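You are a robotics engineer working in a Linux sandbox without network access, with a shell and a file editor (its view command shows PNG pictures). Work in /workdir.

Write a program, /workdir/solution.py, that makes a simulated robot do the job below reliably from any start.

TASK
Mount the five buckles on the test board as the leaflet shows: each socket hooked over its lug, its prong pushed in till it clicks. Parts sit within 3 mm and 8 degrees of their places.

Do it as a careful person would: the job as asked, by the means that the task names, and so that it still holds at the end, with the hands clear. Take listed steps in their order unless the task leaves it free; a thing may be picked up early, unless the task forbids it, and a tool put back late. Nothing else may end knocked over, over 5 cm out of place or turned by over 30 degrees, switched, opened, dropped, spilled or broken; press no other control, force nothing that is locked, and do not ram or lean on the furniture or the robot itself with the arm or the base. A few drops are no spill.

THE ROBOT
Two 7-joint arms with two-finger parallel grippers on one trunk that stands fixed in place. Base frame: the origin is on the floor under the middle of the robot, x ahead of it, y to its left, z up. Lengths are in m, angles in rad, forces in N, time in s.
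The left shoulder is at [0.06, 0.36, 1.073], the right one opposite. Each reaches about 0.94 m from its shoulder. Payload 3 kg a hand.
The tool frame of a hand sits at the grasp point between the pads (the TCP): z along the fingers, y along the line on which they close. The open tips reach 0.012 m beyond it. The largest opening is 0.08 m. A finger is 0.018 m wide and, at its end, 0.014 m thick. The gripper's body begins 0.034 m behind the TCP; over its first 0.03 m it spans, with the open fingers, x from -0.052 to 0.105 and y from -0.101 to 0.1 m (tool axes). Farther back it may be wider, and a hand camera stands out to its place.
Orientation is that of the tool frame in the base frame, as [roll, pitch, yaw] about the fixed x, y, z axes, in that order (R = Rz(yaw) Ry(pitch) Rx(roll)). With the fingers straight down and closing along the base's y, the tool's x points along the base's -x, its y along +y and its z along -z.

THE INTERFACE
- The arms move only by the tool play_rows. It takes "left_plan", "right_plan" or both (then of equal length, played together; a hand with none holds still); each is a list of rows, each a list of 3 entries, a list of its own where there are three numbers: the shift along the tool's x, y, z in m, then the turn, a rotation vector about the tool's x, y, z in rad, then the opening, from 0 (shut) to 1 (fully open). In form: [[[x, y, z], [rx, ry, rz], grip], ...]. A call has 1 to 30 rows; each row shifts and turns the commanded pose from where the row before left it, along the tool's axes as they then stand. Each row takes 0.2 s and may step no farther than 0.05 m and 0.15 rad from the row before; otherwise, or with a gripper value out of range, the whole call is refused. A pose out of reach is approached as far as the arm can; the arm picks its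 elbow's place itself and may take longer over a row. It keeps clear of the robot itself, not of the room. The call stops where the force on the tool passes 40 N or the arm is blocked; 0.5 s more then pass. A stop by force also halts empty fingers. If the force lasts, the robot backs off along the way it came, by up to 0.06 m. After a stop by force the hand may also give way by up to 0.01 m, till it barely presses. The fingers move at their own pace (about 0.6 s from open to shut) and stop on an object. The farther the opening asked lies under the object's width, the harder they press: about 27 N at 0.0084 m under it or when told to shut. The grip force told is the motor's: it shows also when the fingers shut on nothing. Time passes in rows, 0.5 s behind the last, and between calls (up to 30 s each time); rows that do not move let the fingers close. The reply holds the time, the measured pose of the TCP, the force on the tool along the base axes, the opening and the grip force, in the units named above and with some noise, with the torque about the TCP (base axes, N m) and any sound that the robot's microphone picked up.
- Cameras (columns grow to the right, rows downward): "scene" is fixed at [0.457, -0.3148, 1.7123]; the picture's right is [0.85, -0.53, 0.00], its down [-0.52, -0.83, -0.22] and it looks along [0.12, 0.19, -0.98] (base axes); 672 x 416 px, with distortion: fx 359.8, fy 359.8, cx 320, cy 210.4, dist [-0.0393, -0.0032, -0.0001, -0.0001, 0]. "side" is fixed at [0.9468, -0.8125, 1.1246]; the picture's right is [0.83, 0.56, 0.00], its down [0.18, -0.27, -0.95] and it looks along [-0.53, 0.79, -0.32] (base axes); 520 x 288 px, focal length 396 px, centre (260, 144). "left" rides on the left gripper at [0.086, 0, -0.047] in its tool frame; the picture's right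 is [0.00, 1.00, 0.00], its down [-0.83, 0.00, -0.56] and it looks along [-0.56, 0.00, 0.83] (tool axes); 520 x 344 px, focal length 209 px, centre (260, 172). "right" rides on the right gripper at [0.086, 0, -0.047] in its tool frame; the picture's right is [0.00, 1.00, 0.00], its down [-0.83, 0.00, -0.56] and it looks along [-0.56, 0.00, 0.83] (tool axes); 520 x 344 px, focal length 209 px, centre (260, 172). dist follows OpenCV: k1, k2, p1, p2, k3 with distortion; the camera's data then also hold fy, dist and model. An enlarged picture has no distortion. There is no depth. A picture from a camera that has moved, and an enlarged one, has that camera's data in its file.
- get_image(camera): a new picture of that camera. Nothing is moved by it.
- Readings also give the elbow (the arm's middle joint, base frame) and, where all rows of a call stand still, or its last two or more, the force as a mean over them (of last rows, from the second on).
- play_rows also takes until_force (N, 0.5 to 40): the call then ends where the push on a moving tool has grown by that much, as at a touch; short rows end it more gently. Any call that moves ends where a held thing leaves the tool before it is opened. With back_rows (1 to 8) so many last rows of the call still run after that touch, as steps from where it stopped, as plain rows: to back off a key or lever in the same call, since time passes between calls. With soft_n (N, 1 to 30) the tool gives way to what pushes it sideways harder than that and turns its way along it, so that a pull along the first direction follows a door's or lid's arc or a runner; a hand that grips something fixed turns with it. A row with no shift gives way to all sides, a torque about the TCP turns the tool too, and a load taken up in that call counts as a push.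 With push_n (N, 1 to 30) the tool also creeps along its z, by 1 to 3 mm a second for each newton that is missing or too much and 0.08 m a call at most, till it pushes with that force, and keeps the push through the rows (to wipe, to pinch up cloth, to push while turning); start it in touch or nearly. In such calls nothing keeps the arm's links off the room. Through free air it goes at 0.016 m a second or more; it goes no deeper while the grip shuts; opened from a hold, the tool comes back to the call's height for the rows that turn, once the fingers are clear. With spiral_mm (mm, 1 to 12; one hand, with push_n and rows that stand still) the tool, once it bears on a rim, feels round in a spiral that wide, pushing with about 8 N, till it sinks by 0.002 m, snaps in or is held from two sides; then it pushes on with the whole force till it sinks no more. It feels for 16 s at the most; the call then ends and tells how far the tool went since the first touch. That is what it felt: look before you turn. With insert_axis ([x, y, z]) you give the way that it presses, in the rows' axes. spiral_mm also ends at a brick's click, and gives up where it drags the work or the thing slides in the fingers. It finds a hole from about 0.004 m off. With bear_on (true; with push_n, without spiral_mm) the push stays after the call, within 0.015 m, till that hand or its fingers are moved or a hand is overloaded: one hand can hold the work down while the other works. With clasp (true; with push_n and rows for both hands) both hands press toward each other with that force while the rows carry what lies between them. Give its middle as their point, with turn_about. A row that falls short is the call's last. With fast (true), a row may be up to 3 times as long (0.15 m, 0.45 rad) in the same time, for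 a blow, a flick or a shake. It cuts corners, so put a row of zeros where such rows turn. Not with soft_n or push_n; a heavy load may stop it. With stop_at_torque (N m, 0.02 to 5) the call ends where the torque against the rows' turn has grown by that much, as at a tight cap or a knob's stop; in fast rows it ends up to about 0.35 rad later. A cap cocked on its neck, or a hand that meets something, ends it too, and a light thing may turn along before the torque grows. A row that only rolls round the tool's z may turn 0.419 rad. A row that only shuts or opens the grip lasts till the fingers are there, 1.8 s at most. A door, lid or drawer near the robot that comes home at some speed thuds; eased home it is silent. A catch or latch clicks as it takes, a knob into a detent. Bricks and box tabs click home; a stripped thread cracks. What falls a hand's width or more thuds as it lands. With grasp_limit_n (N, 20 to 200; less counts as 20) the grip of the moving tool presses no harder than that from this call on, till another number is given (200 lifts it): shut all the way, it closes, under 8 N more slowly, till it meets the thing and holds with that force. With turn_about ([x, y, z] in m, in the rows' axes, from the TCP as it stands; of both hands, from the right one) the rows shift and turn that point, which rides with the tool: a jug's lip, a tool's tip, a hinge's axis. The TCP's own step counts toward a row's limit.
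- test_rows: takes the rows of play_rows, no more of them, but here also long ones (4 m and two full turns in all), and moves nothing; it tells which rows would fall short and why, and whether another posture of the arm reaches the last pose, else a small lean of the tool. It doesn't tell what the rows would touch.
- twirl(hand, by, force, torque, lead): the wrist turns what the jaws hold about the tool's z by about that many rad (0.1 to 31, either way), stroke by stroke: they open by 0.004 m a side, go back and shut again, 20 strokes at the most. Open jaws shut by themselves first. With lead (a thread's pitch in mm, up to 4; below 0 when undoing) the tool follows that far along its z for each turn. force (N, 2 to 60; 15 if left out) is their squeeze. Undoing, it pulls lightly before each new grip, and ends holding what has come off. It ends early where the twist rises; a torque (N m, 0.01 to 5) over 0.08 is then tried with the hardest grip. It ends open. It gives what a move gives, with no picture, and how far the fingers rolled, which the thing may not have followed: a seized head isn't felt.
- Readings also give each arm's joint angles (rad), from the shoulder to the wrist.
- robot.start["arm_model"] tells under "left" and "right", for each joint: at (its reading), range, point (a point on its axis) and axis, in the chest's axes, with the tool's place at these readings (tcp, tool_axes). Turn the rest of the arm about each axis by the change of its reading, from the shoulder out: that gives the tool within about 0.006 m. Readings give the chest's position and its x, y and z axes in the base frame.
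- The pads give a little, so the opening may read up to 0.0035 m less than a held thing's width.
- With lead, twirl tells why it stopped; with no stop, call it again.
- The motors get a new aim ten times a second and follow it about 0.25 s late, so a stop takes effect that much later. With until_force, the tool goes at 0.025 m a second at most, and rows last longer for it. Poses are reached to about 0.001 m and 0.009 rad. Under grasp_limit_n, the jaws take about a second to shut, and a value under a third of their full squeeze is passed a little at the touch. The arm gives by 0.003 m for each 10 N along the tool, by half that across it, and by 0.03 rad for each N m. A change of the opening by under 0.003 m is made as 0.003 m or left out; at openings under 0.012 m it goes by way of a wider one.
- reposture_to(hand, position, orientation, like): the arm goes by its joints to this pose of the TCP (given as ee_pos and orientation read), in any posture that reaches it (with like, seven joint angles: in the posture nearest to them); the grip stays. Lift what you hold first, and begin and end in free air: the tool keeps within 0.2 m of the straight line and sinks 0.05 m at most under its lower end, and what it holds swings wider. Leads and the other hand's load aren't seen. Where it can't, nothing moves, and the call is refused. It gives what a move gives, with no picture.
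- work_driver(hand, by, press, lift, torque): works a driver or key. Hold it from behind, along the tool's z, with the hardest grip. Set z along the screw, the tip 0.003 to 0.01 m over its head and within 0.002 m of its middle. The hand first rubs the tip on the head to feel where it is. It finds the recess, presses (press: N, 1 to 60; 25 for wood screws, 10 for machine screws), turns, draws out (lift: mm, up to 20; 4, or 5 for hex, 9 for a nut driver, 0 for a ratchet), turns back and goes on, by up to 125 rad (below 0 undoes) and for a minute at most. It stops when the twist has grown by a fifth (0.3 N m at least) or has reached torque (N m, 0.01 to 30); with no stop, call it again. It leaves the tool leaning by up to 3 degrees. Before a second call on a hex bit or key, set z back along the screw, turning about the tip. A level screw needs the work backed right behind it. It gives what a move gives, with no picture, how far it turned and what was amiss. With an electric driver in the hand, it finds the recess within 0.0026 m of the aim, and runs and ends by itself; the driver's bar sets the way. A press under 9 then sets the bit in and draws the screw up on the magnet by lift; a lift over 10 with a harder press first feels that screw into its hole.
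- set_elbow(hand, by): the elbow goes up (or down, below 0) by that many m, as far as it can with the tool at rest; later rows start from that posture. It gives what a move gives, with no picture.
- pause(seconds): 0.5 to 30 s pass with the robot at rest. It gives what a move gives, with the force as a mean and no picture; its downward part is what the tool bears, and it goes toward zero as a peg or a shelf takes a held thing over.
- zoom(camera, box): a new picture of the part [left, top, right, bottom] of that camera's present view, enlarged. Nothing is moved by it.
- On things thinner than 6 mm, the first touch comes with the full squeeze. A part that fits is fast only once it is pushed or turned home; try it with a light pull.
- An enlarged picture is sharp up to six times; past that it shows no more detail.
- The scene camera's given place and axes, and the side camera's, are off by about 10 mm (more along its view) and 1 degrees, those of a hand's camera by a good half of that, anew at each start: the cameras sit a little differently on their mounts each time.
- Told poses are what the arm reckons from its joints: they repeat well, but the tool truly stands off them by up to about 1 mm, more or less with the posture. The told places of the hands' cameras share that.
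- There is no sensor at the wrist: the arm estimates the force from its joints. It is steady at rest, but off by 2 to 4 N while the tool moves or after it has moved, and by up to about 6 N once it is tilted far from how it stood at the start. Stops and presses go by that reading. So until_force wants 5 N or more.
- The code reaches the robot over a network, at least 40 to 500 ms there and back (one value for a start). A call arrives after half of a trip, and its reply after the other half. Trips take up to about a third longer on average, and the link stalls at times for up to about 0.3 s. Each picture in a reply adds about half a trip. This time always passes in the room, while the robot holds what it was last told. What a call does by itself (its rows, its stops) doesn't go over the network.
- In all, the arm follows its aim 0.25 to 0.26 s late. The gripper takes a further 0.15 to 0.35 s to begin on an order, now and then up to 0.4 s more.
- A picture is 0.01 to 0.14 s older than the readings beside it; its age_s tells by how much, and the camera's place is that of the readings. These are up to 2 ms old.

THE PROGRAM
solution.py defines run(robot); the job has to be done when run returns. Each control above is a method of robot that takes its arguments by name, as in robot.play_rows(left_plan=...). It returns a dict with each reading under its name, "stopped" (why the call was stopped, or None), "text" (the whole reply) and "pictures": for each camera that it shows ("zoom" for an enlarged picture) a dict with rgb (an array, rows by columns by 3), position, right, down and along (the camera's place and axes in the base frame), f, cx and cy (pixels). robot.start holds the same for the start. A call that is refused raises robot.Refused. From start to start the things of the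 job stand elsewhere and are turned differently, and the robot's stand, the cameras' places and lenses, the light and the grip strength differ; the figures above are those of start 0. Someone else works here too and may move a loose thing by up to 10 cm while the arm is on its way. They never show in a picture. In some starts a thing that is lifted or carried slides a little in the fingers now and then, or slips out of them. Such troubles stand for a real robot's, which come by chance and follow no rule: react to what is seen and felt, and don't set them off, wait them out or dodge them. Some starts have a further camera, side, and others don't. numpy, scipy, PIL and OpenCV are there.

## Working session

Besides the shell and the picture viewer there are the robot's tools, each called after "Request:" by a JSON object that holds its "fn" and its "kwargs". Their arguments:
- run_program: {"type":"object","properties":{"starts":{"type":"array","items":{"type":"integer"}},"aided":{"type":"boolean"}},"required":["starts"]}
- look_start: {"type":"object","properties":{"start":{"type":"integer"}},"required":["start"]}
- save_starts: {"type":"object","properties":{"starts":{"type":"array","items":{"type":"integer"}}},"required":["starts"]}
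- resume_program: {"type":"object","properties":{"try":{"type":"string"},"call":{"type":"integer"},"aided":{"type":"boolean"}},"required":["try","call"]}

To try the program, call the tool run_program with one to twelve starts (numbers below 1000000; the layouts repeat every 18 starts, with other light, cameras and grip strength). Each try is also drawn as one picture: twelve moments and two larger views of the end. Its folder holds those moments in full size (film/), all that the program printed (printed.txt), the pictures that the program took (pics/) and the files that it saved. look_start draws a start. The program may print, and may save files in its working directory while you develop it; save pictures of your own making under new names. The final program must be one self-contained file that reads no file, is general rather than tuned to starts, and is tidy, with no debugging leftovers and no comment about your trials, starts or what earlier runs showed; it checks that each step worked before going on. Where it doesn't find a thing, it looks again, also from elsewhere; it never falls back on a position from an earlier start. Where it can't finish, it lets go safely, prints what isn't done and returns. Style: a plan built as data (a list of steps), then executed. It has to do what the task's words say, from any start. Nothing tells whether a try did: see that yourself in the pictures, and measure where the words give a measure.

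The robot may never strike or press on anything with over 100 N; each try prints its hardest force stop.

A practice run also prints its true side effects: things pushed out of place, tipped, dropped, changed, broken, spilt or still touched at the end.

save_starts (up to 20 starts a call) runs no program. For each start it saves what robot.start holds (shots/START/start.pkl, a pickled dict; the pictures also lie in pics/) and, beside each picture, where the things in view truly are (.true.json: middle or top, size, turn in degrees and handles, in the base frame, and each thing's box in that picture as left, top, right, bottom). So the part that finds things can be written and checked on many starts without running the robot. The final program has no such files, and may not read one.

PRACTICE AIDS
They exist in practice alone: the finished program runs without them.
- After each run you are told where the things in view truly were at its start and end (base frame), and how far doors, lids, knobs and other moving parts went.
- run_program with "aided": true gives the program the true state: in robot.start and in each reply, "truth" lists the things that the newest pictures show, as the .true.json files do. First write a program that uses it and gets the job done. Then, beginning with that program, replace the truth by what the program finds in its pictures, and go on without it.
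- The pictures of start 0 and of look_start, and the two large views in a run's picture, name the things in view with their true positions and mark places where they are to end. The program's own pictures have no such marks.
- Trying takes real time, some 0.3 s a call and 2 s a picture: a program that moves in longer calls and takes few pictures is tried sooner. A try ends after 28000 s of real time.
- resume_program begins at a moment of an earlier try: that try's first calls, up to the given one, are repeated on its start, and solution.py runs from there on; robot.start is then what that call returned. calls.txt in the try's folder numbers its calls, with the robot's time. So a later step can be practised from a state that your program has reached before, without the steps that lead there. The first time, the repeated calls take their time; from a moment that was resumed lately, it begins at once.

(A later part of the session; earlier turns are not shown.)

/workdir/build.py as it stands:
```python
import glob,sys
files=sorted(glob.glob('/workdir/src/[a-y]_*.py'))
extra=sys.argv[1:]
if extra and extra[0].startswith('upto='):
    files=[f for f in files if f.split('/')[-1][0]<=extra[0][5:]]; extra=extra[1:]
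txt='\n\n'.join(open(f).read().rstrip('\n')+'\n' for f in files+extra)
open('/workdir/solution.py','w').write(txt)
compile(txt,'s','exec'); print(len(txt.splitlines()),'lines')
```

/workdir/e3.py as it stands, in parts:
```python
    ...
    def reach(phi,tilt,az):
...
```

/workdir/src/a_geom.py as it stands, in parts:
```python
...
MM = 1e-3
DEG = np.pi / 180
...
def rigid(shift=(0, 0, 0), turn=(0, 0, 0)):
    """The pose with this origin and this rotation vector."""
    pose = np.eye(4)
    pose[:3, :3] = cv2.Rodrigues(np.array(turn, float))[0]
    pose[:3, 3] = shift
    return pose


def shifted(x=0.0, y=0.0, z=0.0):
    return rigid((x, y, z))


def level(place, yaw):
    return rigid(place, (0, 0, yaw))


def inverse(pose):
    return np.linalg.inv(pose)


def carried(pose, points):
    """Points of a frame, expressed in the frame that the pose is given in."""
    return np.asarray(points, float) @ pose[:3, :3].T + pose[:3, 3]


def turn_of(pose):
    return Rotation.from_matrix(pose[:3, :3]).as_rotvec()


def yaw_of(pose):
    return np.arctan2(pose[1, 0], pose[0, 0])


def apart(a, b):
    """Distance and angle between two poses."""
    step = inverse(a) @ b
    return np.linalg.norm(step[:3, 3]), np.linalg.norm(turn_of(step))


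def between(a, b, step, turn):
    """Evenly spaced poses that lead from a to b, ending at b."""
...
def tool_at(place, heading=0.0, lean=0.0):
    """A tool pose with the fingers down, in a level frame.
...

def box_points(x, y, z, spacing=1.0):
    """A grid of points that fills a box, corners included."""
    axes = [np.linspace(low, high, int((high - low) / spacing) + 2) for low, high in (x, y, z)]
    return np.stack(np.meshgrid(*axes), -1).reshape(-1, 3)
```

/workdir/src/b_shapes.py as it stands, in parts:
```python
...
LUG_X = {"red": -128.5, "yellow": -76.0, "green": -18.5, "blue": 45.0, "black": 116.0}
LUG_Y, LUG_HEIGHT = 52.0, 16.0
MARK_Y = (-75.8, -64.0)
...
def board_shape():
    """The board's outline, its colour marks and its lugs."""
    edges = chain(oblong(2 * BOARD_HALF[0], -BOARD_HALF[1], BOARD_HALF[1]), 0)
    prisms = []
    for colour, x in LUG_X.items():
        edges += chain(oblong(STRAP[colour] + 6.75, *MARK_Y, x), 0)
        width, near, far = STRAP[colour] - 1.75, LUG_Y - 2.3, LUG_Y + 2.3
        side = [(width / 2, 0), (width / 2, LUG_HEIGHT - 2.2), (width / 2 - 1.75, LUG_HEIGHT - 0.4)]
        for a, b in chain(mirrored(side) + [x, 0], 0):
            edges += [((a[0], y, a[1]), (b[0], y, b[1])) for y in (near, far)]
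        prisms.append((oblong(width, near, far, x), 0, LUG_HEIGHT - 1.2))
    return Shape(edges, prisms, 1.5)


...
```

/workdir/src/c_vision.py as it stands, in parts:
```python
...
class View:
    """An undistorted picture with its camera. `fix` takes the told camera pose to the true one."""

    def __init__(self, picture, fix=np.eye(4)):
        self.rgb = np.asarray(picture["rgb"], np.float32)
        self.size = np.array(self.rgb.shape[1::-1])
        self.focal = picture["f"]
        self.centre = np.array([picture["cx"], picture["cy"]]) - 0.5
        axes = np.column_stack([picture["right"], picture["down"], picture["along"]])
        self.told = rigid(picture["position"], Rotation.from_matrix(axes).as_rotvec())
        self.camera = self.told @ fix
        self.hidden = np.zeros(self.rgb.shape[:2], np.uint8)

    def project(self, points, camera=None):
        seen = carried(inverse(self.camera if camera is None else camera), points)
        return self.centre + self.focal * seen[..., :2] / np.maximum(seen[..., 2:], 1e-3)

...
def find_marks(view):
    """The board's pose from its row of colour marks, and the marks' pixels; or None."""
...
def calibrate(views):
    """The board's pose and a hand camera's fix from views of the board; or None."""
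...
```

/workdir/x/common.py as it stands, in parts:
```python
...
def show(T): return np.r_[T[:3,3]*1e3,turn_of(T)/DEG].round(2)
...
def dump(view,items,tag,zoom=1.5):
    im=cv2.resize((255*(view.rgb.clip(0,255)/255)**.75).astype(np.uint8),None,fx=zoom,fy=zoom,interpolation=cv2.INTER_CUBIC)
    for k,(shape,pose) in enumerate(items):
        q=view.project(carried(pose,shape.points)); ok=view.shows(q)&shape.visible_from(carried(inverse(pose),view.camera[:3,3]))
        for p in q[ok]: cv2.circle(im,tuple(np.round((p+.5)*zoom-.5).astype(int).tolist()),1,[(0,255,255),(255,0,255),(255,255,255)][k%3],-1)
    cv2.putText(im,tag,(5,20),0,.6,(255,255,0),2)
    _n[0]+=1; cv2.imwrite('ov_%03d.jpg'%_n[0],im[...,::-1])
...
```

```bash
cd /workdir && python3 - <<'EOF'
s=open('src/c_vision.py').read()
s=s.replace('''    """An undistorted picture with its camera. `fix` takes the told camera pose to the true one."""

    def __init__(self, picture, fix=np.eye(4)):''','''    """An undistorted picture with its camera, which truly stands at `frame` @ its told pose @ `fix`."""

    def __init__(self, picture, fix=np.eye(4), frame=np.eye(4)):''')
s=s.replace('''self.told = rigid(picture["position"]''','''self.told = frame @ rigid(picture["position"]''')
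open('src/c_vision.py','w').write(s)
s=open('src/b_shapes.py').read()
s=s.replace('LUG_Y, LUG_HEIGHT = 52.0, 16.0','LUG_Y, LUG_HEIGHT = 52.6, 16.0').replace('LUG_Y - 2.3, LUG_Y + 2.3','LUG_Y - 2.2, LUG_Y + 2.2')
open('src/b_shapes.py','w').write(s)
s=open('src/a_geom.py').read()
s=s.replace('''def level(place, yaw):''','''def raised(pose, height):
    return shifted(z=height) @ pose


def level(place, yaw):''')
s=s.replace('''def apart(a, b):''','''def wrapped(angle):
    return (angle + np.pi) % (2 * np.pi) - np.pi


def apart(a, b):''')
s=s.replace('''def box_points(''','''def heading_of(tool):
    return np.arctan2(-tool[1, 1], -tool[0, 1])


def box_points(''')
open('src/a_geom.py','w').write(s)
EOF
cat > src/d_arm.py <<'EOF'
# ---------------------------------------------------------------------------
# An arm
# ---------------------------------------------------------------------------

FULL_OPENING = 80 * MM
FINGER_END, FINGER_HALF_WIDTH = 13 * MM, 9 * MM
WRIST_BACK, WRIST_ASIDE, FULL_STRETCH = 0.207, 0.088, 0.72
NEAREST_REACH = 0.27
WRIST_SWING = 150 * DEG
LONGEST_CALL = 30


class Trouble(Exception):
    """Something went wrong; the message tells what."""


def finger_boxes(opening):
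    """The tips and roots of both fingers as ranges along the tool's axes."""
    return [((-half, half), sorted((side * opening / 2, side * (opening / 2 + thickness))), depth)
            for side in (-1, 1)
            for half, thickness, depth in ((FINGER_HALF_WIDTH, 14.5 * MM, (-6 * MM, FINGER_END)),
                                           (10.5 * MM, 26 * MM, (-34 * MM, -6 * MM)))]


HAND_BOXES = MM * np.array([
    [(-21, 21), (-101, 101), (-60, -34)],
    [(-30, 30), (-101, 101), (-100, -60)],
    [(-52, -30), (-15, 15), (-90, -50)],
    [(78, 110), (-21, 21), (-72, -38)],
    [(30, 80), (-15, 15), (-100, -60)],
    [(-50, 50), (-50, 50), (-290, -100)]])
HAND_BODY = np.vstack([box_points(*box, 16 * MM) for box in HAND_BOXES])


def hand_points(opening):
    return np.vstack([HAND_BODY] + [box_points(*box, 6 * MM) for box in finger_boxes(opening)])


class Arm:
    """One arm with its gripper and its camera."""

    def __init__(self, robot, side):
        self.robot, self.side = robot, side
        self.shoulder = np.add(robot.start["chest position"], robot.start["arm_model"][side]["point"][0])
        self.jaws = FULL_OPENING
        self.frame = self.fix = np.eye(4)
        self.calibrated = False
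        self.read(robot.start)
        self.lens = View(robot.start["pictures"][side])
        self.mount = inverse(self.pose) @ self.lens.told

    @property
    def pose(self):
        return self.frame @ self.told

    def read(self, reply):
        angles = reply[f"{self.side}_orientation"]
        self.told = rigid(reply[f"{self.side}_ee_pos"], Rotation.from_euler("xyz", angles).as_rotvec())
        self.opening = reply[f"{self.side}_opening"]
        self.force = np.array(reply[f"{self.side}_ft_force"])
        self.stopped, self.heard = reply.get("stopped"), str(reply.get("heard", ""))

    def slack(self, tool):
        """By how much a tool pose lies within the arm's reach, at its far or its near end."""
        flange = carried(tool, (0, 0, -WRIST_BACK)) - self.shoulder
        along = flange @ tool[:3, 2]
        wrist = np.hypot(along, np.linalg.norm(flange - along * tool[:3, 2]) - WRIST_ASIDE)
        return min(FULL_STRETCH - wrist, np.linalg.norm(flange[:2]) - NEAREST_REACH)

    def easy_heading(self, place):
        """The heading that leaves the last joint in the middle of its range."""
        outward = np.arctan2(*(place - self.shoulder)[1::-1]) - 90 * DEG
        return outward + (45 * DEG if self.side == "right" else -45 * DEG)

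    def twist(self, tool):
        return wrapped(heading_of(tool) - self.easy_heading(tool[:3, 3]))

    def can_reach(self, tool, margin=0.0):
        return self.slack(tool) > margin and abs(self.twist(tool)) < WRIST_SWING

    def viewpoint(self, eye, heading, lean):
        """A tool pose that brings the camera as near to this place and heading as is easy to reach."""
        easy = self.easy_heading(eye)
        tool = tool_at((0, 0, 0), easy + np.clip(wrapped(heading - easy), -110 * DEG, 110 * DEG), lean)
        tool = rigid(eye - carried(tool, self.mount[:3, 3])) @ tool
        outward = (tool[:3, 3] - self.shoulder) * [1, 1, 0]
        outward /= np.linalg.norm(outward)
        options = [rigid(shift * outward) @ tool for shift in sorted(np.arange(-0.4, 0.3, 0.01), key=abs)]
        return next((option for option in options if self.slack(option) > 40 * MM), tool)

    def plan(self, poses):
        """The rows that lead through these poses, as an argument for the robot."""
        steps = [inverse(a) @ b for a, b in zip([self.pose] + poses, poses)]
        rows = [[step[:3, 3].tolist(), turn_of(step).tolist(), self.jaws / FULL_OPENING] for step in steps]
        return {f"{self.side}_plan": rows}

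    def follow(self, poses, **options):
        """Go through these poses, unless something stops the arm."""
        for first in range(0, len(poses), LONGEST_CALL):
            self.read(self.robot.play_rows(**self.plan(poses[first:first + LONGEST_CALL]), **options))
            if self.stopped:
                break

    def move(self, target, step, **options):
        self.follow(between(self.pose, target, step, 0.05), **options)

    def legs(self, stations):
        """These stations, with one put in wherever the wrist has to turn the long way round."""
        legs = [self.pose]
        for station in stations:
            turn = self.twist(station) - self.twist(legs[-1])
            if abs(turn) > 90 * DEG:
                halfway = (station[:3, 3] + legs[-1][:3, 3]) / 2
                legs.append(tool_at(halfway, self.easy_heading(halfway) + self.twist(legs[-1]) + turn / 2))
            legs.append(station)
        return legs

    def travel(self, stations):
        """Go briskly through free air, and come to rest at the last station."""
        legs = self.legs(stations)
        poses = [pose for a, b in zip(legs, legs[1:]) for pose in between(a, b, 30 * MM, 0.12)]
        self.follow(poses + [stations[-1]])
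        if self.stopped:
            raise Trouble(f"the {self.side} arm was stopped on its way")
        if apart(self.pose, stations[-1])[0] > 10 * MM:
            raise Trouble(f"the {self.side} arm fell short")

    def set_jaws(self, opening):
        self.jaws = min(opening, FULL_OPENING)
        self.follow([self.pose] * 3)

    def look(self, points=None, margin=0.0):
        """A picture from the hand camera, enlarged on these points if any are given."""
        if points is None:
            picture = self.robot.get_image(camera=self.side)["pictures"][self.side]
        else:
            camera, size = self.pose @ self.mount @ self.fix, self.lens.size
            pixels = self.lens.project(points, camera)
            pad = margin * self.lens.focal / np.linalg.norm(np.mean(points, 0) - camera[:3, 3])
            low, high = pixels.min(0) - pad, pixels.max(0) + pad
            half = size / 2 * np.clip(((high - low) / size).max(), 1 / 6, 0.95)
            middle = np.clip((low + high) / 2, half, size - half)
            box = np.round([*(middle - half), *(middle + half)]).astype(int).tolist()
            picture = self.robot.zoom(camera=self.side, box=box)["pictures"]["zoom"]
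        return View(picture, self.fix, self.frame)

    def settle(self):
        self.read(self.robot.pause(seconds=0.5))
EOF
cat > x/e4.py <<'EOF'
def run(robot):
    arms=[Arm(robot,s) for s in('left','right')]
    board=None
    for cam in('scene','left','right'):
        m=find_marks(View(robot.start['pictures'][cam]))
        if m: board=m[0]; break
    for a in arms:
        a.travel([raised(a.pose,1.15-a.pose[2,3]),tool_at((a.shoulder[0]+.32,a.shoulder[1],1.15),-90*DEG)])
    arm=min(arms,key=lambda a:np.linalg.norm(a.shoulder-board[:3,3]))
    yaw=yaw_of(board); views=[]
    for k,(eye,h,lean) in enumerate((((0,-.11,.24),0,0),((.06,-.1,.22),35,-20),((0,-.06,.23),0,-25),((-.06,-.1,.22),-35,-20),((0,-.19,.18),0,15))):
        p=arm.viewpoint(carried(board,eye),yaw+h*DEG,lean*DEG)
        arm.travel(([raised(p,1.1-p[2,3])] if k==0 else [])+[p]); arm.settle(); views.append(arm.look())
    b2,arm.fix,sup=calibrate(views); print('cal',arm.side,show(board),show(b2),show(arm.fix),sup); board=b2
    cal=views; views=[]
    arm.travel([raised(arm.pose,.15)])
    for xy in((0,-.24),(-.22,-.2),(-.28,.04),(0,0),(.28,.02),(.28,-.22)):
        p=arm.viewpoint(carried(board,(*xy,.38)),yaw,-25*DEG)
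        try: arm.travel([p])
        except Trouble as e: print(e,arm.stopped,apart(arm.pose,p))
        arm.settle(); views.append(arm.look()); print(xy,show(inverse(board)@views[-1].camera)[:3],show(arm.pose)[:3])
    zs=[]
    pickle.dump(dict(board=board,fix=arm.fix,cal=[v.__dict__ for v in cal],views=[v.__dict__ for v in views],truth=robot.start.get('truth'),side=arm.side),open('survey.pkl','wb'))
    r=robot.test_rows(**arm.plan([raised(arm.pose,.01)])); print({k:v for k,v in r.items()} if len(r)<8 else list(r))
EOF
python3 build.py x/common.py x/e4.py
```

```text
685 lines
```

Request:
{"fn": "run_program", "kwargs": {"starts": [9,17,10,7,14,2], "aided": true}}

```text
start 9: the program ran to its end; ended at 54 s after 37 calls; force stops 0; side effects: none; picture: runs/010_start9/film.png
truly, at the start (base frame, m): buckle socket middle [0.441, 0.011, 0.726], turned -30.0 degrees; buckle socket middle [0.506, -0.01, 0.726], turned -55.0 degrees; buckle socket middle [0.669, 0.243, 0.726], turned -66.0 degrees; buckle socket middle [0.552, -0.091, 0.726], turned -49.0 degrees; buckle socket middle [0.529, 0.139, 0.727], turned -36.0 degrees; buckle prong middle [0.68, -0.15, 0.726], turned -32.0 degrees; buckle prong middle [0.623, -0.12, 0.726], turned -48.0 degrees; buckle prong middle [0.751, -0.233, 0.726], turned -61.0 degrees; buckle prong middle [0.902, -0.107, 0.726], turned -48.0 degrees; buckle prong middle [0.909, -0.195, 0.727], turned -47.0 degrees; test board middle [0.721, -0.007, 0.736], turned -45.0 degrees; door lever middle [0.679, 0.625, 1.021], turned to -0.0 degrees (shut 0.0, open 40.0)
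truly, at the end (base frame, m): buckle socket middle [0.441, 0.011, 0.726], turned -30.0 degrees; buckle socket middle [0.506, -0.01, 0.726], turned -55.0 degrees; buckle socket middle [0.669, 0.243, 0.726], turned -66.0 degrees; buckle socket middle [0.552, -0.091, 0.726], turned -49.0 degrees; buckle socket middle [0.529, 0.139, 0.727], turned -36.0 degrees; buckle prong middle [0.68, -0.15, 0.726], turned -32.0 degrees; buckle prong middle [0.623, -0.12, 0.726], turned -48.0 degrees; buckle prong middle [0.751, -0.233, 0.726], turned -61.0 degrees; buckle prong middle [0.902, -0.107, 0.726], turned -48.0 degrees; buckle prong middle [0.909, -0.195, 0.727], turned -47.0 degrees; bearing block middle [0.852, -0.357, 0.743], turned -39.0 degrees; bearing block middle [0.898, -0.311, 0.743], turned -31.0 degrees; bearing block middle [0.894, -0.4, 0.743], turned -54.0 degrees; bearing block middle [0.94, -0.354, 0.743], turned -49.0 degrees; tumbler barrel middle [0.979, -0.272, 0.769], turned 135.0 degrees; door lever middle [0.679, 0.625, 1.021], turned to -0.0 degrees (shut 0.0, open 40.0)
truly, parts that move: door lever turns from 0 (shut) to 40 (open) degrees: -0 at the start, -0 to -0 on the way, -0 at the end
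'stopped': None, 'text': 'every row is in reach', 'every row is in reach': '', 'truth': [{'name': 'buckle socket', 'centre': [0.441, 0.011, 0.726], 'size': [0.023, 0.011, 0.032], 'yaw': -30.0, 'tilt': 90, 'foot_top_z': [0.72, 0.731]}, {'name': 'buckle socket', 'centre': [0.506, -0.01, 0.726], 'size': [0.028, 0.012, 0.036], 'yaw': -55.0, 'tilt': 90, 'foot_top_z': [0.72, 0.732]}, {'name': 'buckle socket', 'centre': [0.669, 0.243, 0.726], 'size': [0.033, 0.012, 0.039], 'yaw': -66.0, 'tilt': 90, 'foot_top_z': [0.72, 0.732]}, {'name': 'buckle socket', 'centre': [0.552, -0.091, 0.726], 'size': [0.04, 0.013, 0.043], 'yaw': -49.0, 'tilt': 90, 'foot_top_z': [0.72, 0.733]}, {'name': 'buckle socket', 'centre': [0.529, 0.139, 0.727], 'size': [0.048, 0.014, 0.048], 'yaw': -36.0, 'tilt': 90, 'foot_top_z': [0.72, 0.734]}, {'name': 'buckle prong', 'centre': [0.68, -0.15, 0.726], 'size': [0.023, 0.011, 0.041], 'yaw': -32.0, 'tilt': 90, 'foot_top_z': [0.72, 0.731]}, {'name': 'buckle prong', 'centre': [0.623, -0.12, 0.726], 'size': [0.028, 0.012, 0.044], 'yaw': -48.0, 'tilt': 90, 'foot_top_z': [0.72, 0.732]}, {'name': 'buckle prong', 'centre': [0.751, -0.233, 0.726], 'size': [0.033, 0.012, 0.048], 'yaw': -61.0, 'tilt': 90, 'foot_top_z': [0.72, 0.732]}, {'name': 'buckle prong', 'centre': [0.902, -0.107, 0.726], 'size': [0.04, 0.013, 0.052], 'yaw': -48.0, 'tilt': 90, 'foot_top_z': [0.72, 0.733]}, {'name': 'buckle prong', 'centre': [0.909, -0.195, 0.727], 'size': [0.048, 0.014, 0.058], 'yaw': -47.0, 'tilt': 90, 'foot_top_z': [0.72, 0.734]}, {'name': 'bearing block', 'centre': [0.852, -0.357, 0.743], 'size': [0.016, 0.024, 0.046], 'yaw': -39.0, 'tilt': 0, 'foot_top_z': [0.72, 0.766]}, {'name': 'bearing block', 'centre': [0.898, -0.311, 0.743], 'size': [0.016, 0.024, 0.046], 'yaw': -31.0, 'tilt':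 0, 'foot_top_z': [0.72, 0.766]}, {'name': 'bearing block', 'centre': [0.894, -0.4, 0.743], 'size': [0.016, 0.024, 0.046], 'yaw': -54.0, 'tilt': 0, 'foot_top_z': [0.72, 0.766]}, {'name': 'bearing block', 'centre': [0.94, -0.354, 0.743], 'size': [0.016, 0.024, 0.046], 'yaw': -49.0, 'tilt': 0, 'foot_top_z': [0.72, 0.766]}, {'name': 'tumbler barrel', 'centre': [0.979, -0.272, 0.769], 'size': [0.056, 0.056, 0.098], 'yaw': 135.0, 'tilt': 0, 'foot_top_z': [0.72, 0.817]}, {'name': 'door lever', 'centre': [0.679, 0.625, 1.021], 'handles': [[0.602, 0.591, 1.022]], 'moves': 'turns', 'axis': [-0.71, -0.71, 0.0], 'pivot': [0.693, 0.583, 1.02], 'now': -0.0, 'shut_open': [0.0, 40.0]}], 'pictures': {}}

start 17: the program ran to its end; ended at 84 s after 41 calls; force stops 0; side effects: none; picture: runs/010_start17/film.png
truly, at the start (base frame, m): buckle socket middle [0.276, 0.139, 0.726], turned 23.0 degrees; buckle socket middle [0.369, 0.166, 0.726], turned 8.0 degrees; buckle socket middle [0.294, 0.347, 0.726], turned -6.0 degrees; buckle socket middle [0.474, 0.14, 0.726], turned 20.0 degrees; buckle socket middle [0.303, 0.282, 0.727], turned -1.0 degrees; buckle prong middle [0.722, 0.171, 0.726], turned -1.0 degrees; buckle prong middle [0.577, 0.142, 0.726], turned 14.0 degrees; buckle prong middle [0.773, 0.159, 0.726], turned -3.0 degrees; buckle prong middle [0.784, 0.372, 0.726], turned -15.0 degrees; buckle prong middle [0.757, 0.258, 0.727], turned -17.0 degrees; light switch rocker middle [0.4, 0.684, 1.193], turned to 7.0 degrees (shut -7.0, open 7.0); leaflet middle [0.561, 0.563, 0.853], turned 3.0 degrees; test board middle [0.515, 0.305, 0.736], turned 0.0 degrees; door lever middle [0.039, 0.722, 1.021], turned to -0.0 degrees (shut 0.0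, open 40.0)
truly, at the end (base frame, m): buckle socket middle [0.276, 0.139, 0.726], turned 23.0 degrees; buckle socket middle [0.369, 0.166, 0.726], turned 8.0 degrees; buckle socket middle [0.294, 0.347, 0.726], turned -6.0 degrees; buckle socket middle [0.474, 0.14, 0.726], turned 20.0 degrees; buckle socket middle [0.303, 0.282, 0.727], turned -1.0 degrees; buckle prong middle [0.722, 0.171, 0.726], turned -1.0 degrees; buckle prong middle [0.577, 0.142, 0.726], turned 14.0 degrees; buckle prong middle [0.773, 0.159, 0.726], turned -3.0 degrees; buckle prong middle [0.784, 0.372, 0.726], turned -15.0 degrees; buckle prong middle [0.757, 0.258, 0.727], turned -17.0 degrees; bearing block middle [0.855, 0.15, 0.743], turned 6.0 degrees; bearing block middle [0.855, 0.215, 0.743], turned 14.0 degrees; tumbler barrel middle [0.885, 0.3, 0.769], turned 180.0 degrees; bearing block middle [0.915, 0.15, 0.743], turned -9.0 degrees; bearing block middle [0.915, 0.215, 0.743], turned -4.0 degrees; test board middle [0.515, 0.305, 0.736], turned 0.0 degrees
truly, parts that move: light switch rocker turns from -7 (shut) to 7 (open) degrees: 7 at the start, 7 to 7 on the way, 7 at the end; door lever turns from 0 (shut) to 40 (open) degrees: -0 at the start, -0 to -0 on the way, -0 at the end
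364.92] [ 752.4  372.6 1036.2]
(0.28, -0.22) [ 165.57 -190.57  365.94] [ 722.5  159.4 1036.9]
{'stopped': None, 'text': 'every row is in reach', 'every row is in reach': '', 'truth': [{'name': 'buckle socket', 'centre': [0.276, 0.139, 0.726], 'size': [0.023, 0.011, 0.032], 'yaw': 23.0, 'tilt': 90, 'foot_top_z': [0.72, 0.731]}, {'name': 'buckle socket', 'centre': [0.369, 0.166, 0.726], 'size': [0.028, 0.012, 0.036], 'yaw': 8.0, 'tilt': 90, 'foot_top_z': [0.72, 0.732]}, {'name': 'buckle socket', 'centre': [0.294, 0.347, 0.726], 'size': [0.033, 0.012, 0.039], 'yaw': -6.0, 'tilt': 90, 'foot_top_z': [0.72, 0.732]}, {'name': 'buckle socket', 'centre': [0.474, 0.14, 0.726], 'size': [0.04, 0.013, 0.043], 'yaw': 20.0, 'tilt': 90, 'foot_top_z': [0.72, 0.733]}, {'name': 'buckle socket', 'centre': [0.303, 0.282, 0.727], 'size': [0.048, 0.014, 0.048], 'yaw': -1.0, 'tilt': 90, 'foot_top_z': [0.72, 0.734]}, {'name': 'buckle prong', 'centre': [0.722, 0.171, 0.726], 'size': [0.023, 0.011, 0.041], 'yaw': -1.0, 'tilt': 90, 'foot_top_z': [0.72, 0.731]}, {'name': 'buckle prong', 'centre': [0.577, 0.142, 0.726], 'size': [0.028, 0.012, 0.044], 'yaw': 14.0, 'tilt': 90, 'foot_top_z': [0.72, 0.732]}, {'name': 'buckle prong', 'centre': [0.773, 0.159, 0.726], 'size': [0.033, 0.012, 0.048], 'yaw': -3.0, 'tilt': 90, 'foot_top_z': [0.72, 0.732]}, {'name': 'buckle prong', 'centre': [0.784, 0.372, 0.726], 'size': [0.04, 0.013, 0.052], 'yaw': -15.0, 'tilt': 90, 'foot_top_z': [0.72, 0.733]}, {'name': 'buckle prong', 'centre': [0.757, 0.258, 0.727], 'size': [0.048, 0.014, 0.058], 'yaw': -17.0, 'tilt': 90, 'foot_top_z': [0.72, 0.734]}, {'name': 'bearing block', 'centre': [0.855, 0.15, 0.743], 'size': [0.016, 0.024, 0.046], 'yaw': 6.0, 'tilt': 0, 'foot_top_z': [0.72, 0.766]}, {'name': 'bearing block', 'centre':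 [0.855, 0.215, 0.743], 'size': [0.016, 0.024, 0.046], 'yaw': 14.0, 'tilt': 0, 'foot_top_z': [0.72, 0.766]}, {'name': 'tumbler barrel', 'centre': [0.885, 0.3, 0.769], 'size': [0.056, 0.056, 0.098], 'yaw': 180.0, 'tilt': 0, 'foot_top_z': [0.72, 0.817]}, {'name': 'bearing block', 'centre': [0.915, 0.15, 0.743], 'size': [0.016, 0.024, 0.046], 'yaw': -9.0, 'tilt': 0, 'foot_top_z': [0.72, 0.766]}, {'name': 'bearing block', 'centre': [0.915, 0.215, 0.743], 'size': [0.016, 0.024, 0.046], 'yaw': -4.0, 'tilt': 0, 'foot_top_z': [0.72, 0.766]}, {'name': 'test board', 'centre': [0.515, 0.305, 0.736], 'size': [0.316, 0.16, 0.032], 'yaw': 0.0, 'tilt': 0, 'foot_top_z': [0.72, 0.752]}], 'pictures': {}}

start 10: the program ran to its end; ended at 52 s after 37 calls; force stops 0; side effects: none; picture: runs/010_start10/film.png
truly, at the start (base frame, m): buckle socket middle [0.397, 0.097, 0.726], turned -35.0 degrees; buckle socket middle [0.416, -0.036, 0.726], turned -44.0 degrees; buckle socket middle [0.591, 0.264, 0.726], turned -5.0 degrees; buckle socket middle [0.499, -0.091, 0.726], turned -33.0 degrees; buckle socket middle [0.478, 0.127, 0.727], turned -43.0 degrees; buckle prong middle [0.631, -0.198, 0.726], turned -54.0 degrees; buckle prong middle [0.553, -0.162, 0.726], turned -24.0 degrees; buckle prong middle [0.669, -0.254, 0.726], turned -29.0 degrees; buckle prong middle [0.883, -0.121, 0.726], turned -38.0 degrees; buckle prong middle [0.811, -0.21, 0.727], turned -54.0 degrees; test board middle [0.651, -0.007, 0.736], turned -45.0 degrees; bearing block middle [0.781, -0.357, 0.743], turned -39.0 degrees; bearing block middle [0.827, -0.311, 0.743], turned -31.0 degrees; leaflet middle [0.868, 0.151, 0.853], turned -42.0 degrees; tumbler barrel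 middle [0.909, -0.272, 0.769], turned 135.0 degrees; bearing block middle [0.824, -0.4, 0.743], turned -54.0 degrees
truly, at the end (base frame, m): buckle socket middle [0.397, 0.097, 0.726], turned -35.0 degrees; buckle socket middle [0.416, -0.036, 0.726], turned -44.0 degrees; buckle socket middle [0.591, 0.264, 0.726], turned -5.0 degrees; buckle socket middle [0.499, -0.091, 0.726], turned -33.0 degrees; buckle socket middle [0.478, 0.127, 0.727], turned -43.0 degrees; buckle prong middle [0.631, -0.198, 0.726], turned -54.0 degrees; buckle prong middle [0.553, -0.162, 0.726], turned -24.0 degrees; buckle prong middle [0.669, -0.254, 0.726], turned -29.0 degrees; buckle prong middle [0.883, -0.121, 0.726], turned -38.0 degrees; buckle prong middle [0.811, -0.21, 0.727], turned -54.0 degrees; bearing block middle [0.781, -0.357, 0.743], turned -39.0 degrees; bearing block middle [0.827, -0.311, 0.743], turned -31.0 degrees; bearing block middle [0.824, -0.4, 0.743], turned -54.0 degrees; bearing block middle [0.87, -0.354, 0.743], turned -49.0 degrees; tumbler barrel middle [0.909, -0.272, 0.769], turned 135.0 degrees; chip pan middle [0.93, -0.506, 0.73], turned -41.0 degrees
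036.3]
(0.28, -0.22) [ 271.43 -226.63  374.27] [ 722.5 -321.1 1035.8]
{'stopped': None, 'text': 'every row is in reach', 'every row is in reach': '', 'truth': [{'name': 'buckle socket', 'centre': [0.397, 0.097, 0.726], 'size': [0.023, 0.011, 0.032], 'yaw': -35.0, 'tilt': 90, 'foot_top_z': [0.72, 0.731]}, {'name': 'buckle socket', 'centre': [0.416, -0.036, 0.726], 'size': [0.028, 0.012, 0.036], 'yaw': -44.0, 'tilt': 90, 'foot_top_z': [0.72, 0.732]}, {'name': 'buckle socket', 'centre': [0.591, 0.264, 0.726], 'size': [0.033, 0.012, 0.039], 'yaw': -5.0, 'tilt': 90, 'foot_top_z': [0.72, 0.732]}, {'name': 'buckle socket', 'centre': [0.499, -0.091, 0.726], 'size': [0.04, 0.013, 0.043], 'yaw': -33.0, 'tilt': 90, 'foot_top_z': [0.72, 0.733]}, {'name': 'buckle socket', 'centre': [0.478, 0.127, 0.727], 'size': [0.048, 0.014, 0.048], 'yaw': -43.0, 'tilt': 90, 'foot_top_z': [0.72, 0.734]}, {'name': 'buckle prong', 'centre': [0.631, -0.198, 0.726], 'size': [0.023, 0.011, 0.041], 'yaw': -54.0, 'tilt': 90, 'foot_top_z': [0.72, 0.731]}, {'name': 'buckle prong', 'centre': [0.553, -0.162, 0.726], 'size': [0.028, 0.012, 0.044], 'yaw': -24.0, 'tilt': 90, 'foot_top_z': [0.72, 0.732]}, {'name': 'buckle prong', 'centre': [0.669, -0.254, 0.726], 'size': [0.033, 0.012, 0.048], 'yaw': -29.0, 'tilt': 90, 'foot_top_z': [0.72, 0.732]}, {'name': 'buckle prong', 'centre': [0.883, -0.121, 0.726], 'size': [0.04, 0.013, 0.052], 'yaw': -38.0, 'tilt': 90, 'foot_top_z': [0.72, 0.733]}, {'name': 'buckle prong', 'centre': [0.811, -0.21, 0.727], 'size': [0.048, 0.014, 0.058], 'yaw': -54.0, 'tilt': 90, 'foot_top_z': [0.72, 0.734]}, {'name': 'bearing block', 'centre': [0.781, -0.357, 0.743], 'size': [0.016, 0.024, 0.046], 'yaw': -39.0, 'tilt': 0, 'foot_top_z': [0.72, 0.766]}, {'name': 'bearing block', 'centre': [0.827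, -0.311, 0.743], 'size': [0.016, 0.024, 0.046], 'yaw': -31.0, 'tilt': 0, 'foot_top_z': [0.72, 0.766]}, {'name': 'bearing block', 'centre': [0.824, -0.4, 0.743], 'size': [0.016, 0.024, 0.046], 'yaw': -54.0, 'tilt': 0, 'foot_top_z': [0.72, 0.766]}, {'name': 'bearing block', 'centre': [0.87, -0.354, 0.743], 'size': [0.016, 0.024, 0.046], 'yaw': -49.0, 'tilt': 0, 'foot_top_z': [0.72, 0.766]}, {'name': 'tumbler barrel', 'centre': [0.909, -0.272, 0.769], 'size': [0.056, 0.056, 0.098], 'yaw': 135.0, 'tilt': 0, 'foot_top_z': [0.72, 0.817]}, {'name': 'chip pan', 'centre': [0.93, -0.506, 0.73], 'size': [0.103, 0.057, 0.02], 'yaw': -41.0, 'tilt': 0, 'foot_top_z': [0.72, 0.74]}], 'pictures': {}}

start 7: the program ran to its end; ended at 47 s after 37 calls; force stops 0; side effects: none; picture: runs/010_start7/film.png
truly, at the start (base frame, m): buckle socket middle [0.362, 0.038, 0.726], turned -18.0 degrees; buckle socket middle [0.411, -0.083, 0.726], turned -77.0 degrees; buckle socket middle [0.493, 0.173, 0.726], turned -32.0 degrees; buckle socket middle [0.483, -0.152, 0.726], turned -56.0 degrees; buckle socket middle [0.442, 0.118, 0.727], turned -42.0 degrees; buckle prong middle [0.595, -0.226, 0.726], turned -77.0 degrees; buckle prong middle [0.547, -0.18, 0.726], turned -29.0 degrees; buckle prong middle [0.634, -0.301, 0.726], turned -55.0 degrees; buckle prong middle [0.831, -0.214, 0.726], turned -25.0 degrees; buckle prong middle [0.759, -0.256, 0.727], turned -52.0 degrees; light switch rocker middle [0.802, 0.307, 1.193], turned to 7.0 degrees (shut -7.0, open 7.0); leaflet middle [0.744, 0.148, 0.853], turned -41.0 degrees; bearing block middle [0.746, -0.392, 0.743], turned -39.0 degrees; bearing block middle [0.792, -0.346, 0.743], turned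 -31.0 degrees; test board middle [0.615, -0.042, 0.736], turned -45.0 degrees; bearing block middle [0.788, -0.435, 0.743], turned -54.0 degrees
truly, at the end (base frame, m): buckle socket middle [0.362, 0.038, 0.726], turned -18.0 degrees; buckle socket middle [0.411, -0.083, 0.726], turned -77.0 degrees; buckle socket middle [0.493, 0.173, 0.726], turned -32.0 degrees; buckle socket middle [0.483, -0.152, 0.726], turned -56.0 degrees; buckle socket middle [0.442, 0.118, 0.727], turned -42.0 degrees; buckle prong middle [0.595, -0.226, 0.726], turned -77.0 degrees; buckle prong middle [0.547, -0.18, 0.726], turned -29.0 degrees; buckle prong middle [0.634, -0.301, 0.726], turned -55.0 degrees; buckle prong middle [0.831, -0.214, 0.726], turned -25.0 degrees; buckle prong middle [0.759, -0.256, 0.727], turned -52.0 degrees; bearing block middle [0.746, -0.392, 0.743], turned -39.0 degrees; bearing block middle [0.792, -0.346, 0.743], turned -31.0 degrees; bearing block middle [0.788, -0.435, 0.743], turned -54.0 degrees; bearing block middle [0.834, -0.389, 0.743], turned -49.0 degrees; tumbler barrel middle [0.873, -0.308, 0.769], turned 135.0 degrees; chip pan middle [0.894, -0.541, 0.73], turned -41.0 degrees
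truly, parts that move: light switch rocker turns from -7 (shut) to 7 (open) degrees: 7 at the start, 7 to 7 on the way, 7 at the end
]
(0.28, -0.22) [ 286.48 -216.18  373.61] [ 700.4 -356.4 1036.8]
{'stopped': None, 'text': 'every row is in reach', 'every row is in reach': '', 'truth': [{'name': 'buckle socket', 'centre': [0.362, 0.038, 0.726], 'size': [0.023, 0.011, 0.032], 'yaw': -18.0, 'tilt': 90, 'foot_top_z': [0.72, 0.731]}, {'name': 'buckle socket', 'centre': [0.411, -0.083, 0.726], 'size': [0.028, 0.012, 0.036], 'yaw': -77.0, 'tilt': 90, 'foot_top_z': [0.72, 0.732]}, {'name': 'buckle socket', 'centre': [0.493, 0.173, 0.726], 'size': [0.033, 0.012, 0.039], 'yaw': -32.0, 'tilt': 90, 'foot_top_z': [0.72, 0.732]}, {'name': 'buckle socket', 'centre': [0.483, -0.152, 0.726], 'size': [0.04, 0.013, 0.043], 'yaw': -56.0, 'tilt': 90, 'foot_top_z': [0.72, 0.733]}, {'name': 'buckle socket', 'centre': [0.442, 0.118, 0.727], 'size': [0.048, 0.014, 0.048], 'yaw': -42.0, 'tilt': 90, 'foot_top_z': [0.72, 0.734]}, {'name': 'buckle prong', 'centre': [0.595, -0.226, 0.726], 'size': [0.023, 0.011, 0.041], 'yaw': -77.0, 'tilt': 90, 'foot_top_z': [0.72, 0.731]}, {'name': 'buckle prong', 'centre': [0.547, -0.18, 0.726], 'size': [0.028, 0.012, 0.044], 'yaw': -29.0, 'tilt': 90, 'foot_top_z': [0.72, 0.732]}, {'name': 'buckle prong', 'centre': [0.634, -0.301, 0.726], 'size': [0.033, 0.012, 0.048], 'yaw': -55.0, 'tilt': 90, 'foot_top_z': [0.72, 0.732]}, {'name': 'buckle prong', 'centre': [0.831, -0.214, 0.726], 'size': [0.04, 0.013, 0.052], 'yaw': -25.0, 'tilt': 90, 'foot_top_z': [0.72, 0.733]}, {'name': 'buckle prong', 'centre': [0.759, -0.256, 0.727], 'size': [0.048, 0.014, 0.058], 'yaw': -52.0, 'tilt': 90, 'foot_top_z': [0.72, 0.734]}, {'name': 'bearing block', 'centre': [0.746, -0.392, 0.743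], 'size': [0.016, 0.024, 0.046], 'yaw': -39.0, 'tilt': 0, 'foot_top_z': [0.72, 0.766]}, {'name': 'bearing block', 'centre': [0.792, -0.346, 0.743], 'size': [0.016, 0.024, 0.046], 'yaw': -31.0, 'tilt': 0, 'foot_top_z': [0.72, 0.766]}, {'name': 'bearing block', 'centre': [0.788, -0.435, 0.743], 'size': [0.016, 0.024, 0.046], 'yaw': -54.0, 'tilt': 0, 'foot_top_z': [0.72, 0.766]}, {'name': 'bearing block', 'centre': [0.834, -0.389, 0.743], 'size': [0.016, 0.024, 0.046], 'yaw': -49.0, 'tilt': 0, 'foot_top_z': [0.72, 0.766]}, {'name': 'tumbler barrel', 'centre': [0.873, -0.308, 0.769], 'size': [0.056, 0.056, 0.098], 'yaw': 135.0, 'tilt': 0, 'foot_top_z': [0.72, 0.817]}, {'name': 'chip pan', 'centre': [0.894, -0.541, 0.73], 'size': [0.103, 0.057, 0.02], 'yaw': -41.0, 'tilt': 0, 'foot_top_z': [0.72, 0.74]}], 'pictures': {}}

start 14: the program ran to its end; ended at 57 s after 37 calls; force stops 0; side effects: none; picture: runs/010_start14/film.png
truly, at the start (base frame, m): buckle socket middle [0.421, -0.1, 0.726], turned -28.0 degrees; buckle socket middle [0.505, -0.173, 0.726], turned -48.0 degrees; buckle socket middle [0.563, 0.076, 0.726], turned -20.0 degrees; buckle socket middle [0.489, -0.241, 0.726], turned -47.0 degrees; buckle socket middle [0.456, -0.017, 0.727], turned -52.0 degrees; buckle prong middle [0.618, -0.331, 0.726], turned -70.0 degrees; buckle prong middle [0.547, -0.283, 0.726], turned -13.0 degrees; buckle prong middle [0.707, -0.396, 0.726], turned -45.0 degrees; buckle prong middle [0.87, -0.267, 0.726], turned -35.0 degrees; buckle prong middle [0.814, -0.336, 0.727], turned -37.0 degrees; test board middle [0.651, -0.148, 0.736], turned -45.0 degrees; door lever middle [0.609, 0.483, 1.021], turned to -0.0 degrees (shut 0.0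, open 40.0); bearing block middle [0.781, -0.499, 0.743], turned -39.0 degrees; leaflet middle [0.902, -0.046, 0.853], turned -41.0 degrees; bearing block middle [0.827, -0.453, 0.743], turned -31.0 degrees
truly, at the end (base frame, m): buckle socket middle [0.421, -0.1, 0.726], turned -28.0 degrees; buckle socket middle [0.505, -0.173, 0.726], turned -48.0 degrees; buckle socket middle [0.563, 0.076, 0.726], turned -20.0 degrees; buckle socket middle [0.489, -0.241, 0.726], turned -47.0 degrees; buckle socket middle [0.456, -0.017, 0.727], turned -52.0 degrees; buckle prong middle [0.618, -0.331, 0.726], turned -70.0 degrees; buckle prong middle [0.547, -0.283, 0.726], turned -13.0 degrees; buckle prong middle [0.707, -0.396, 0.726], turned -45.0 degrees; buckle prong middle [0.87, -0.267, 0.726], turned -35.0 degrees; buckle prong middle [0.814, -0.336, 0.727], turned -37.0 degrees; door lever middle [0.609, 0.483, 1.021], turned to -0.0 degrees (shut 0.0, open 40.0); bearing block middle [0.781, -0.499, 0.743], turned -39.0 degrees; bearing block middle [0.827, -0.453, 0.743], turned -31.0 degrees; bearing block middle [0.824, -0.541, 0.743], turned -54.0 degrees; bearing block middle [0.87, -0.495, 0.743], turned -49.0 degrees; tumbler barrel middle [0.909, -0.414, 0.769], turned 135.0 degrees
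truly, parts that move: door lever turns from 0 (shut) to 40 (open) degrees: -0 at the start, -0 to -0 on the way, -0 at the end; door turns from 0 (shut) to 100 (open) degrees: 0 at the start, 0 to 0 on the way, 0 at the end
pped': None, 'text': 'every row is in reach', 'every row is in reach': '', 'truth': [{'name': 'buckle socket', 'centre': [0.421, -0.1, 0.726], 'size': [0.023, 0.011, 0.032], 'yaw': -28.0, 'tilt': 90, 'foot_top_z': [0.72, 0.731]}, {'name': 'buckle socket', 'centre': [0.505, -0.173, 0.726], 'size': [0.028, 0.012, 0.036], 'yaw': -48.0, 'tilt': 90, 'foot_top_z': [0.72, 0.732]}, {'name': 'buckle socket', 'centre': [0.563, 0.076, 0.726], 'size': [0.033, 0.012, 0.039], 'yaw': -20.0, 'tilt': 90, 'foot_top_z': [0.72, 0.732]}, {'name': 'buckle socket', 'centre': [0.489, -0.241, 0.726], 'size': [0.04, 0.013, 0.043], 'yaw': -47.0, 'tilt': 90, 'foot_top_z': [0.72, 0.733]}, {'name': 'buckle socket', 'centre': [0.456, -0.017, 0.727], 'size': [0.048, 0.014, 0.048], 'yaw': -52.0, 'tilt': 90, 'foot_top_z': [0.72, 0.734]}, {'name': 'buckle prong', 'centre': [0.618, -0.331, 0.726], 'size': [0.023, 0.011, 0.041], 'yaw': -70.0, 'tilt': 90, 'foot_top_z': [0.72, 0.731]}, {'name': 'buckle prong', 'centre': [0.547, -0.283, 0.726], 'size': [0.028, 0.012, 0.044], 'yaw': -13.0, 'tilt': 90, 'foot_top_z': [0.72, 0.732]}, {'name': 'buckle prong', 'centre': [0.707, -0.396, 0.726], 'size': [0.033, 0.012, 0.048], 'yaw': -45.0, 'tilt': 90, 'foot_top_z': [0.72, 0.732]}, {'name': 'buckle prong', 'centre': [0.87, -0.267, 0.726], 'size': [0.04, 0.013, 0.052], 'yaw': -35.0, 'tilt': 90, 'foot_top_z': [0.72, 0.733]}, {'name': 'buckle prong', 'centre': [0.814, -0.336, 0.727], 'size': [0.048, 0.014, 0.058], 'yaw': -37.0, 'tilt': 90, 'foot_top_z': [0.72, 0.734]}, {'name': 'door lever', 'centre':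 [0.609, 0.483, 1.021], 'handles': [[0.532, 0.45, 1.022]], 'moves': 'turns', 'axis': [-0.71, -0.71, 0.0], 'pivot': [0.622, 0.441, 1.02], 'now': -0.0, 'shut_open': [0.0, 40.0]}, {'name': 'bearing block', 'centre': [0.781, -0.499, 0.743], 'size': [0.016, 0.024, 0.046], 'yaw': -39.0, 'tilt': 0, 'foot_top_z': [0.72, 0.766]}, {'name': 'bearing block', 'centre': [0.827, -0.453, 0.743], 'size': [0.016, 0.024, 0.046], 'yaw': -31.0, 'tilt': 0, 'foot_top_z': [0.72, 0.766]}, {'name': 'bearing block', 'centre': [0.824, -0.541, 0.743], 'size': [0.016, 0.024, 0.046], 'yaw': -54.0, 'tilt': 0, 'foot_top_z': [0.72, 0.766]}, {'name': 'bearing block', 'centre': [0.87, -0.495, 0.743], 'size': [0.016, 0.024, 0.046], 'yaw': -49.0, 'tilt': 0, 'foot_top_z': [0.72, 0.766]}, {'name': 'tumbler barrel', 'centre': [0.909, -0.414, 0.769], 'size': [0.056, 0.056, 0.098], 'yaw': 135.0, 'tilt': 0, 'foot_top_z': [0.72, 0.817]}], 'pictures': {}}

start 2: the program ran to its end; ended at 53 s after 37 calls; force stops 0; side effects: none; picture: runs/010_start2/film.png
truly, at the start (base frame, m): buckle socket middle [0.284, -0.096, 0.726], turned -30.0 degrees; buckle socket middle [0.36, -0.178, 0.726], turned -62.0 degrees; buckle socket middle [0.477, 0.065, 0.726], turned -25.0 degrees; buckle socket middle [0.433, -0.243, 0.726], turned -75.0 degrees; buckle socket middle [0.423, -0.01, 0.727], turned -31.0 degrees; buckle prong middle [0.546, -0.364, 0.726], turned -54.0 degrees; buckle prong middle [0.525, -0.278, 0.726], turned -52.0 degrees; buckle prong middle [0.626, -0.396, 0.726], turned -6.0 degrees; buckle prong middle [0.812, -0.279, 0.726], turned -23.0 degrees; buckle prong middle [0.743, -0.331, 0.727], turned -61.0 degrees; leaflet middle [0.753, 0.045, 0.853], turned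 -49.0 degrees; test board middle [0.58, -0.148, 0.736], turned -45.0 degrees; bearing block middle [0.711, -0.499, 0.743], turned -39.0 degrees; door lever middle [0.538, 0.483, 1.021], turned to -0.0 degrees (shut 0.0, open 40.0); bearing block middle [0.757, -0.453, 0.743], turned -31.0 degrees; bearing block middle [0.753, -0.541, 0.743], turned -54.0 degrees
truly, at the end (base frame, m): buckle socket middle [0.284, -0.096, 0.726], turned -30.0 degrees; buckle socket middle [0.36, -0.178, 0.726], turned -62.0 degrees; buckle socket middle [0.477, 0.065, 0.726], turned -25.0 degrees; buckle socket middle [0.433, -0.243, 0.726], turned -75.0 degrees; buckle socket middle [0.423, -0.01, 0.727], turned -31.0 degrees; buckle prong middle [0.546, -0.364, 0.726], turned -54.0 degrees; buckle prong middle [0.525, -0.278, 0.726], turned -52.0 degrees; buckle prong middle [0.626, -0.396, 0.726], turned -6.0 degrees; buckle prong middle [0.812, -0.279, 0.726], turned -23.0 degrees; buckle prong middle [0.743, -0.331, 0.727], turned -61.0 degrees; door lever middle [0.538, 0.483, 1.021], turned to -0.0 degrees (shut 0.0, open 40.0); bearing block middle [0.711, -0.499, 0.743], turned -39.0 degrees; bearing block middle [0.757, -0.453, 0.743], turned -31.0 degrees; bearing block middle [0.753, -0.541, 0.743], turned -54.0 degrees; bearing block middle [0.799, -0.495, 0.743], turned -49.0 degrees; tumbler barrel middle [0.838, -0.414, 0.769], turned 135.0 degrees
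truly, parts that move: door lever turns from 0 (shut) to 40 (open) degrees: -0 at the start, -0 to -0 on the way, -0 at the end; door turns from 0 (shut) to 100 (open) degrees: 0 at the start, 0 to 0 on the way, 0 at the end
ped': None, 'text': 'every row is in reach', 'every row is in reach': '', 'truth': [{'name': 'buckle socket', 'centre': [0.284, -0.096, 0.726], 'size': [0.023, 0.011, 0.032], 'yaw': -30.0, 'tilt': 90, 'foot_top_z': [0.72, 0.731]}, {'name': 'buckle socket', 'centre': [0.36, -0.178, 0.726], 'size': [0.028, 0.012, 0.036], 'yaw': -62.0, 'tilt': 90, 'foot_top_z': [0.72, 0.732]}, {'name': 'buckle socket', 'centre': [0.477, 0.065, 0.726], 'size': [0.033, 0.012, 0.039], 'yaw': -25.0, 'tilt': 90, 'foot_top_z': [0.72, 0.732]}, {'name': 'buckle socket', 'centre': [0.433, -0.243, 0.726], 'size': [0.04, 0.013, 0.043], 'yaw': -75.0, 'tilt': 90, 'foot_top_z': [0.72, 0.733]}, {'name': 'buckle socket', 'centre': [0.423, -0.01, 0.727], 'size': [0.048, 0.014, 0.048], 'yaw': -31.0, 'tilt': 90, 'foot_top_z': [0.72, 0.734]}, {'name': 'buckle prong', 'centre': [0.546, -0.364, 0.726], 'size': [0.023, 0.011, 0.041], 'yaw': -54.0, 'tilt': 90, 'foot_top_z': [0.72, 0.731]}, {'name': 'buckle prong', 'centre': [0.525, -0.278, 0.726], 'size': [0.028, 0.012, 0.044], 'yaw': -52.0, 'tilt': 90, 'foot_top_z': [0.72, 0.732]}, {'name': 'buckle prong', 'centre': [0.626, -0.396, 0.726], 'size': [0.033, 0.012, 0.048], 'yaw': -6.0, 'tilt': 90, 'foot_top_z': [0.72, 0.732]}, {'name': 'buckle prong', 'centre': [0.812, -0.279, 0.726], 'size': [0.04, 0.013, 0.052], 'yaw': -23.0, 'tilt': 90, 'foot_top_z': [0.72, 0.733]}, {'name': 'buckle prong', 'centre': [0.743, -0.331, 0.727], 'size': [0.048, 0.014, 0.058], 'yaw': -61.0, 'tilt': 90, 'foot_top_z': [0.72, 0.734]}, {'name': 'door lever', 'centre':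 [0.538, 0.483, 1.021], 'handles': [[0.461, 0.45, 1.022]], 'moves': 'turns', 'axis': [-0.71, -0.71, 0.0], 'pivot': [0.552, 0.441, 1.02], 'now': -0.0, 'shut_open': [0.0, 40.0]}, {'name': 'bearing block', 'centre': [0.711, -0.499, 0.743], 'size': [0.016, 0.024, 0.046], 'yaw': -39.0, 'tilt': 0, 'foot_top_z': [0.72, 0.766]}, {'name': 'bearing block', 'centre': [0.757, -0.453, 0.743], 'size': [0.016, 0.024, 0.046], 'yaw': -31.0, 'tilt': 0, 'foot_top_z': [0.72, 0.766]}, {'name': 'bearing block', 'centre': [0.753, -0.541, 0.743], 'size': [0.016, 0.024, 0.046], 'yaw': -54.0, 'tilt': 0, 'foot_top_z': [0.72, 0.766]}, {'name': 'bearing block', 'centre': [0.799, -0.495, 0.743], 'size': [0.016, 0.024, 0.046], 'yaw': -49.0, 'tilt': 0, 'foot_top_z': [0.72, 0.766]}, {'name': 'tumbler barrel', 'centre': [0.838, -0.414, 0.769], 'size': [0.056, 0.056, 0.098], 'yaw': 135.0, 'tilt': 0, 'foot_top_z': [0.72, 0.817]}], 'pictures': {}}
```

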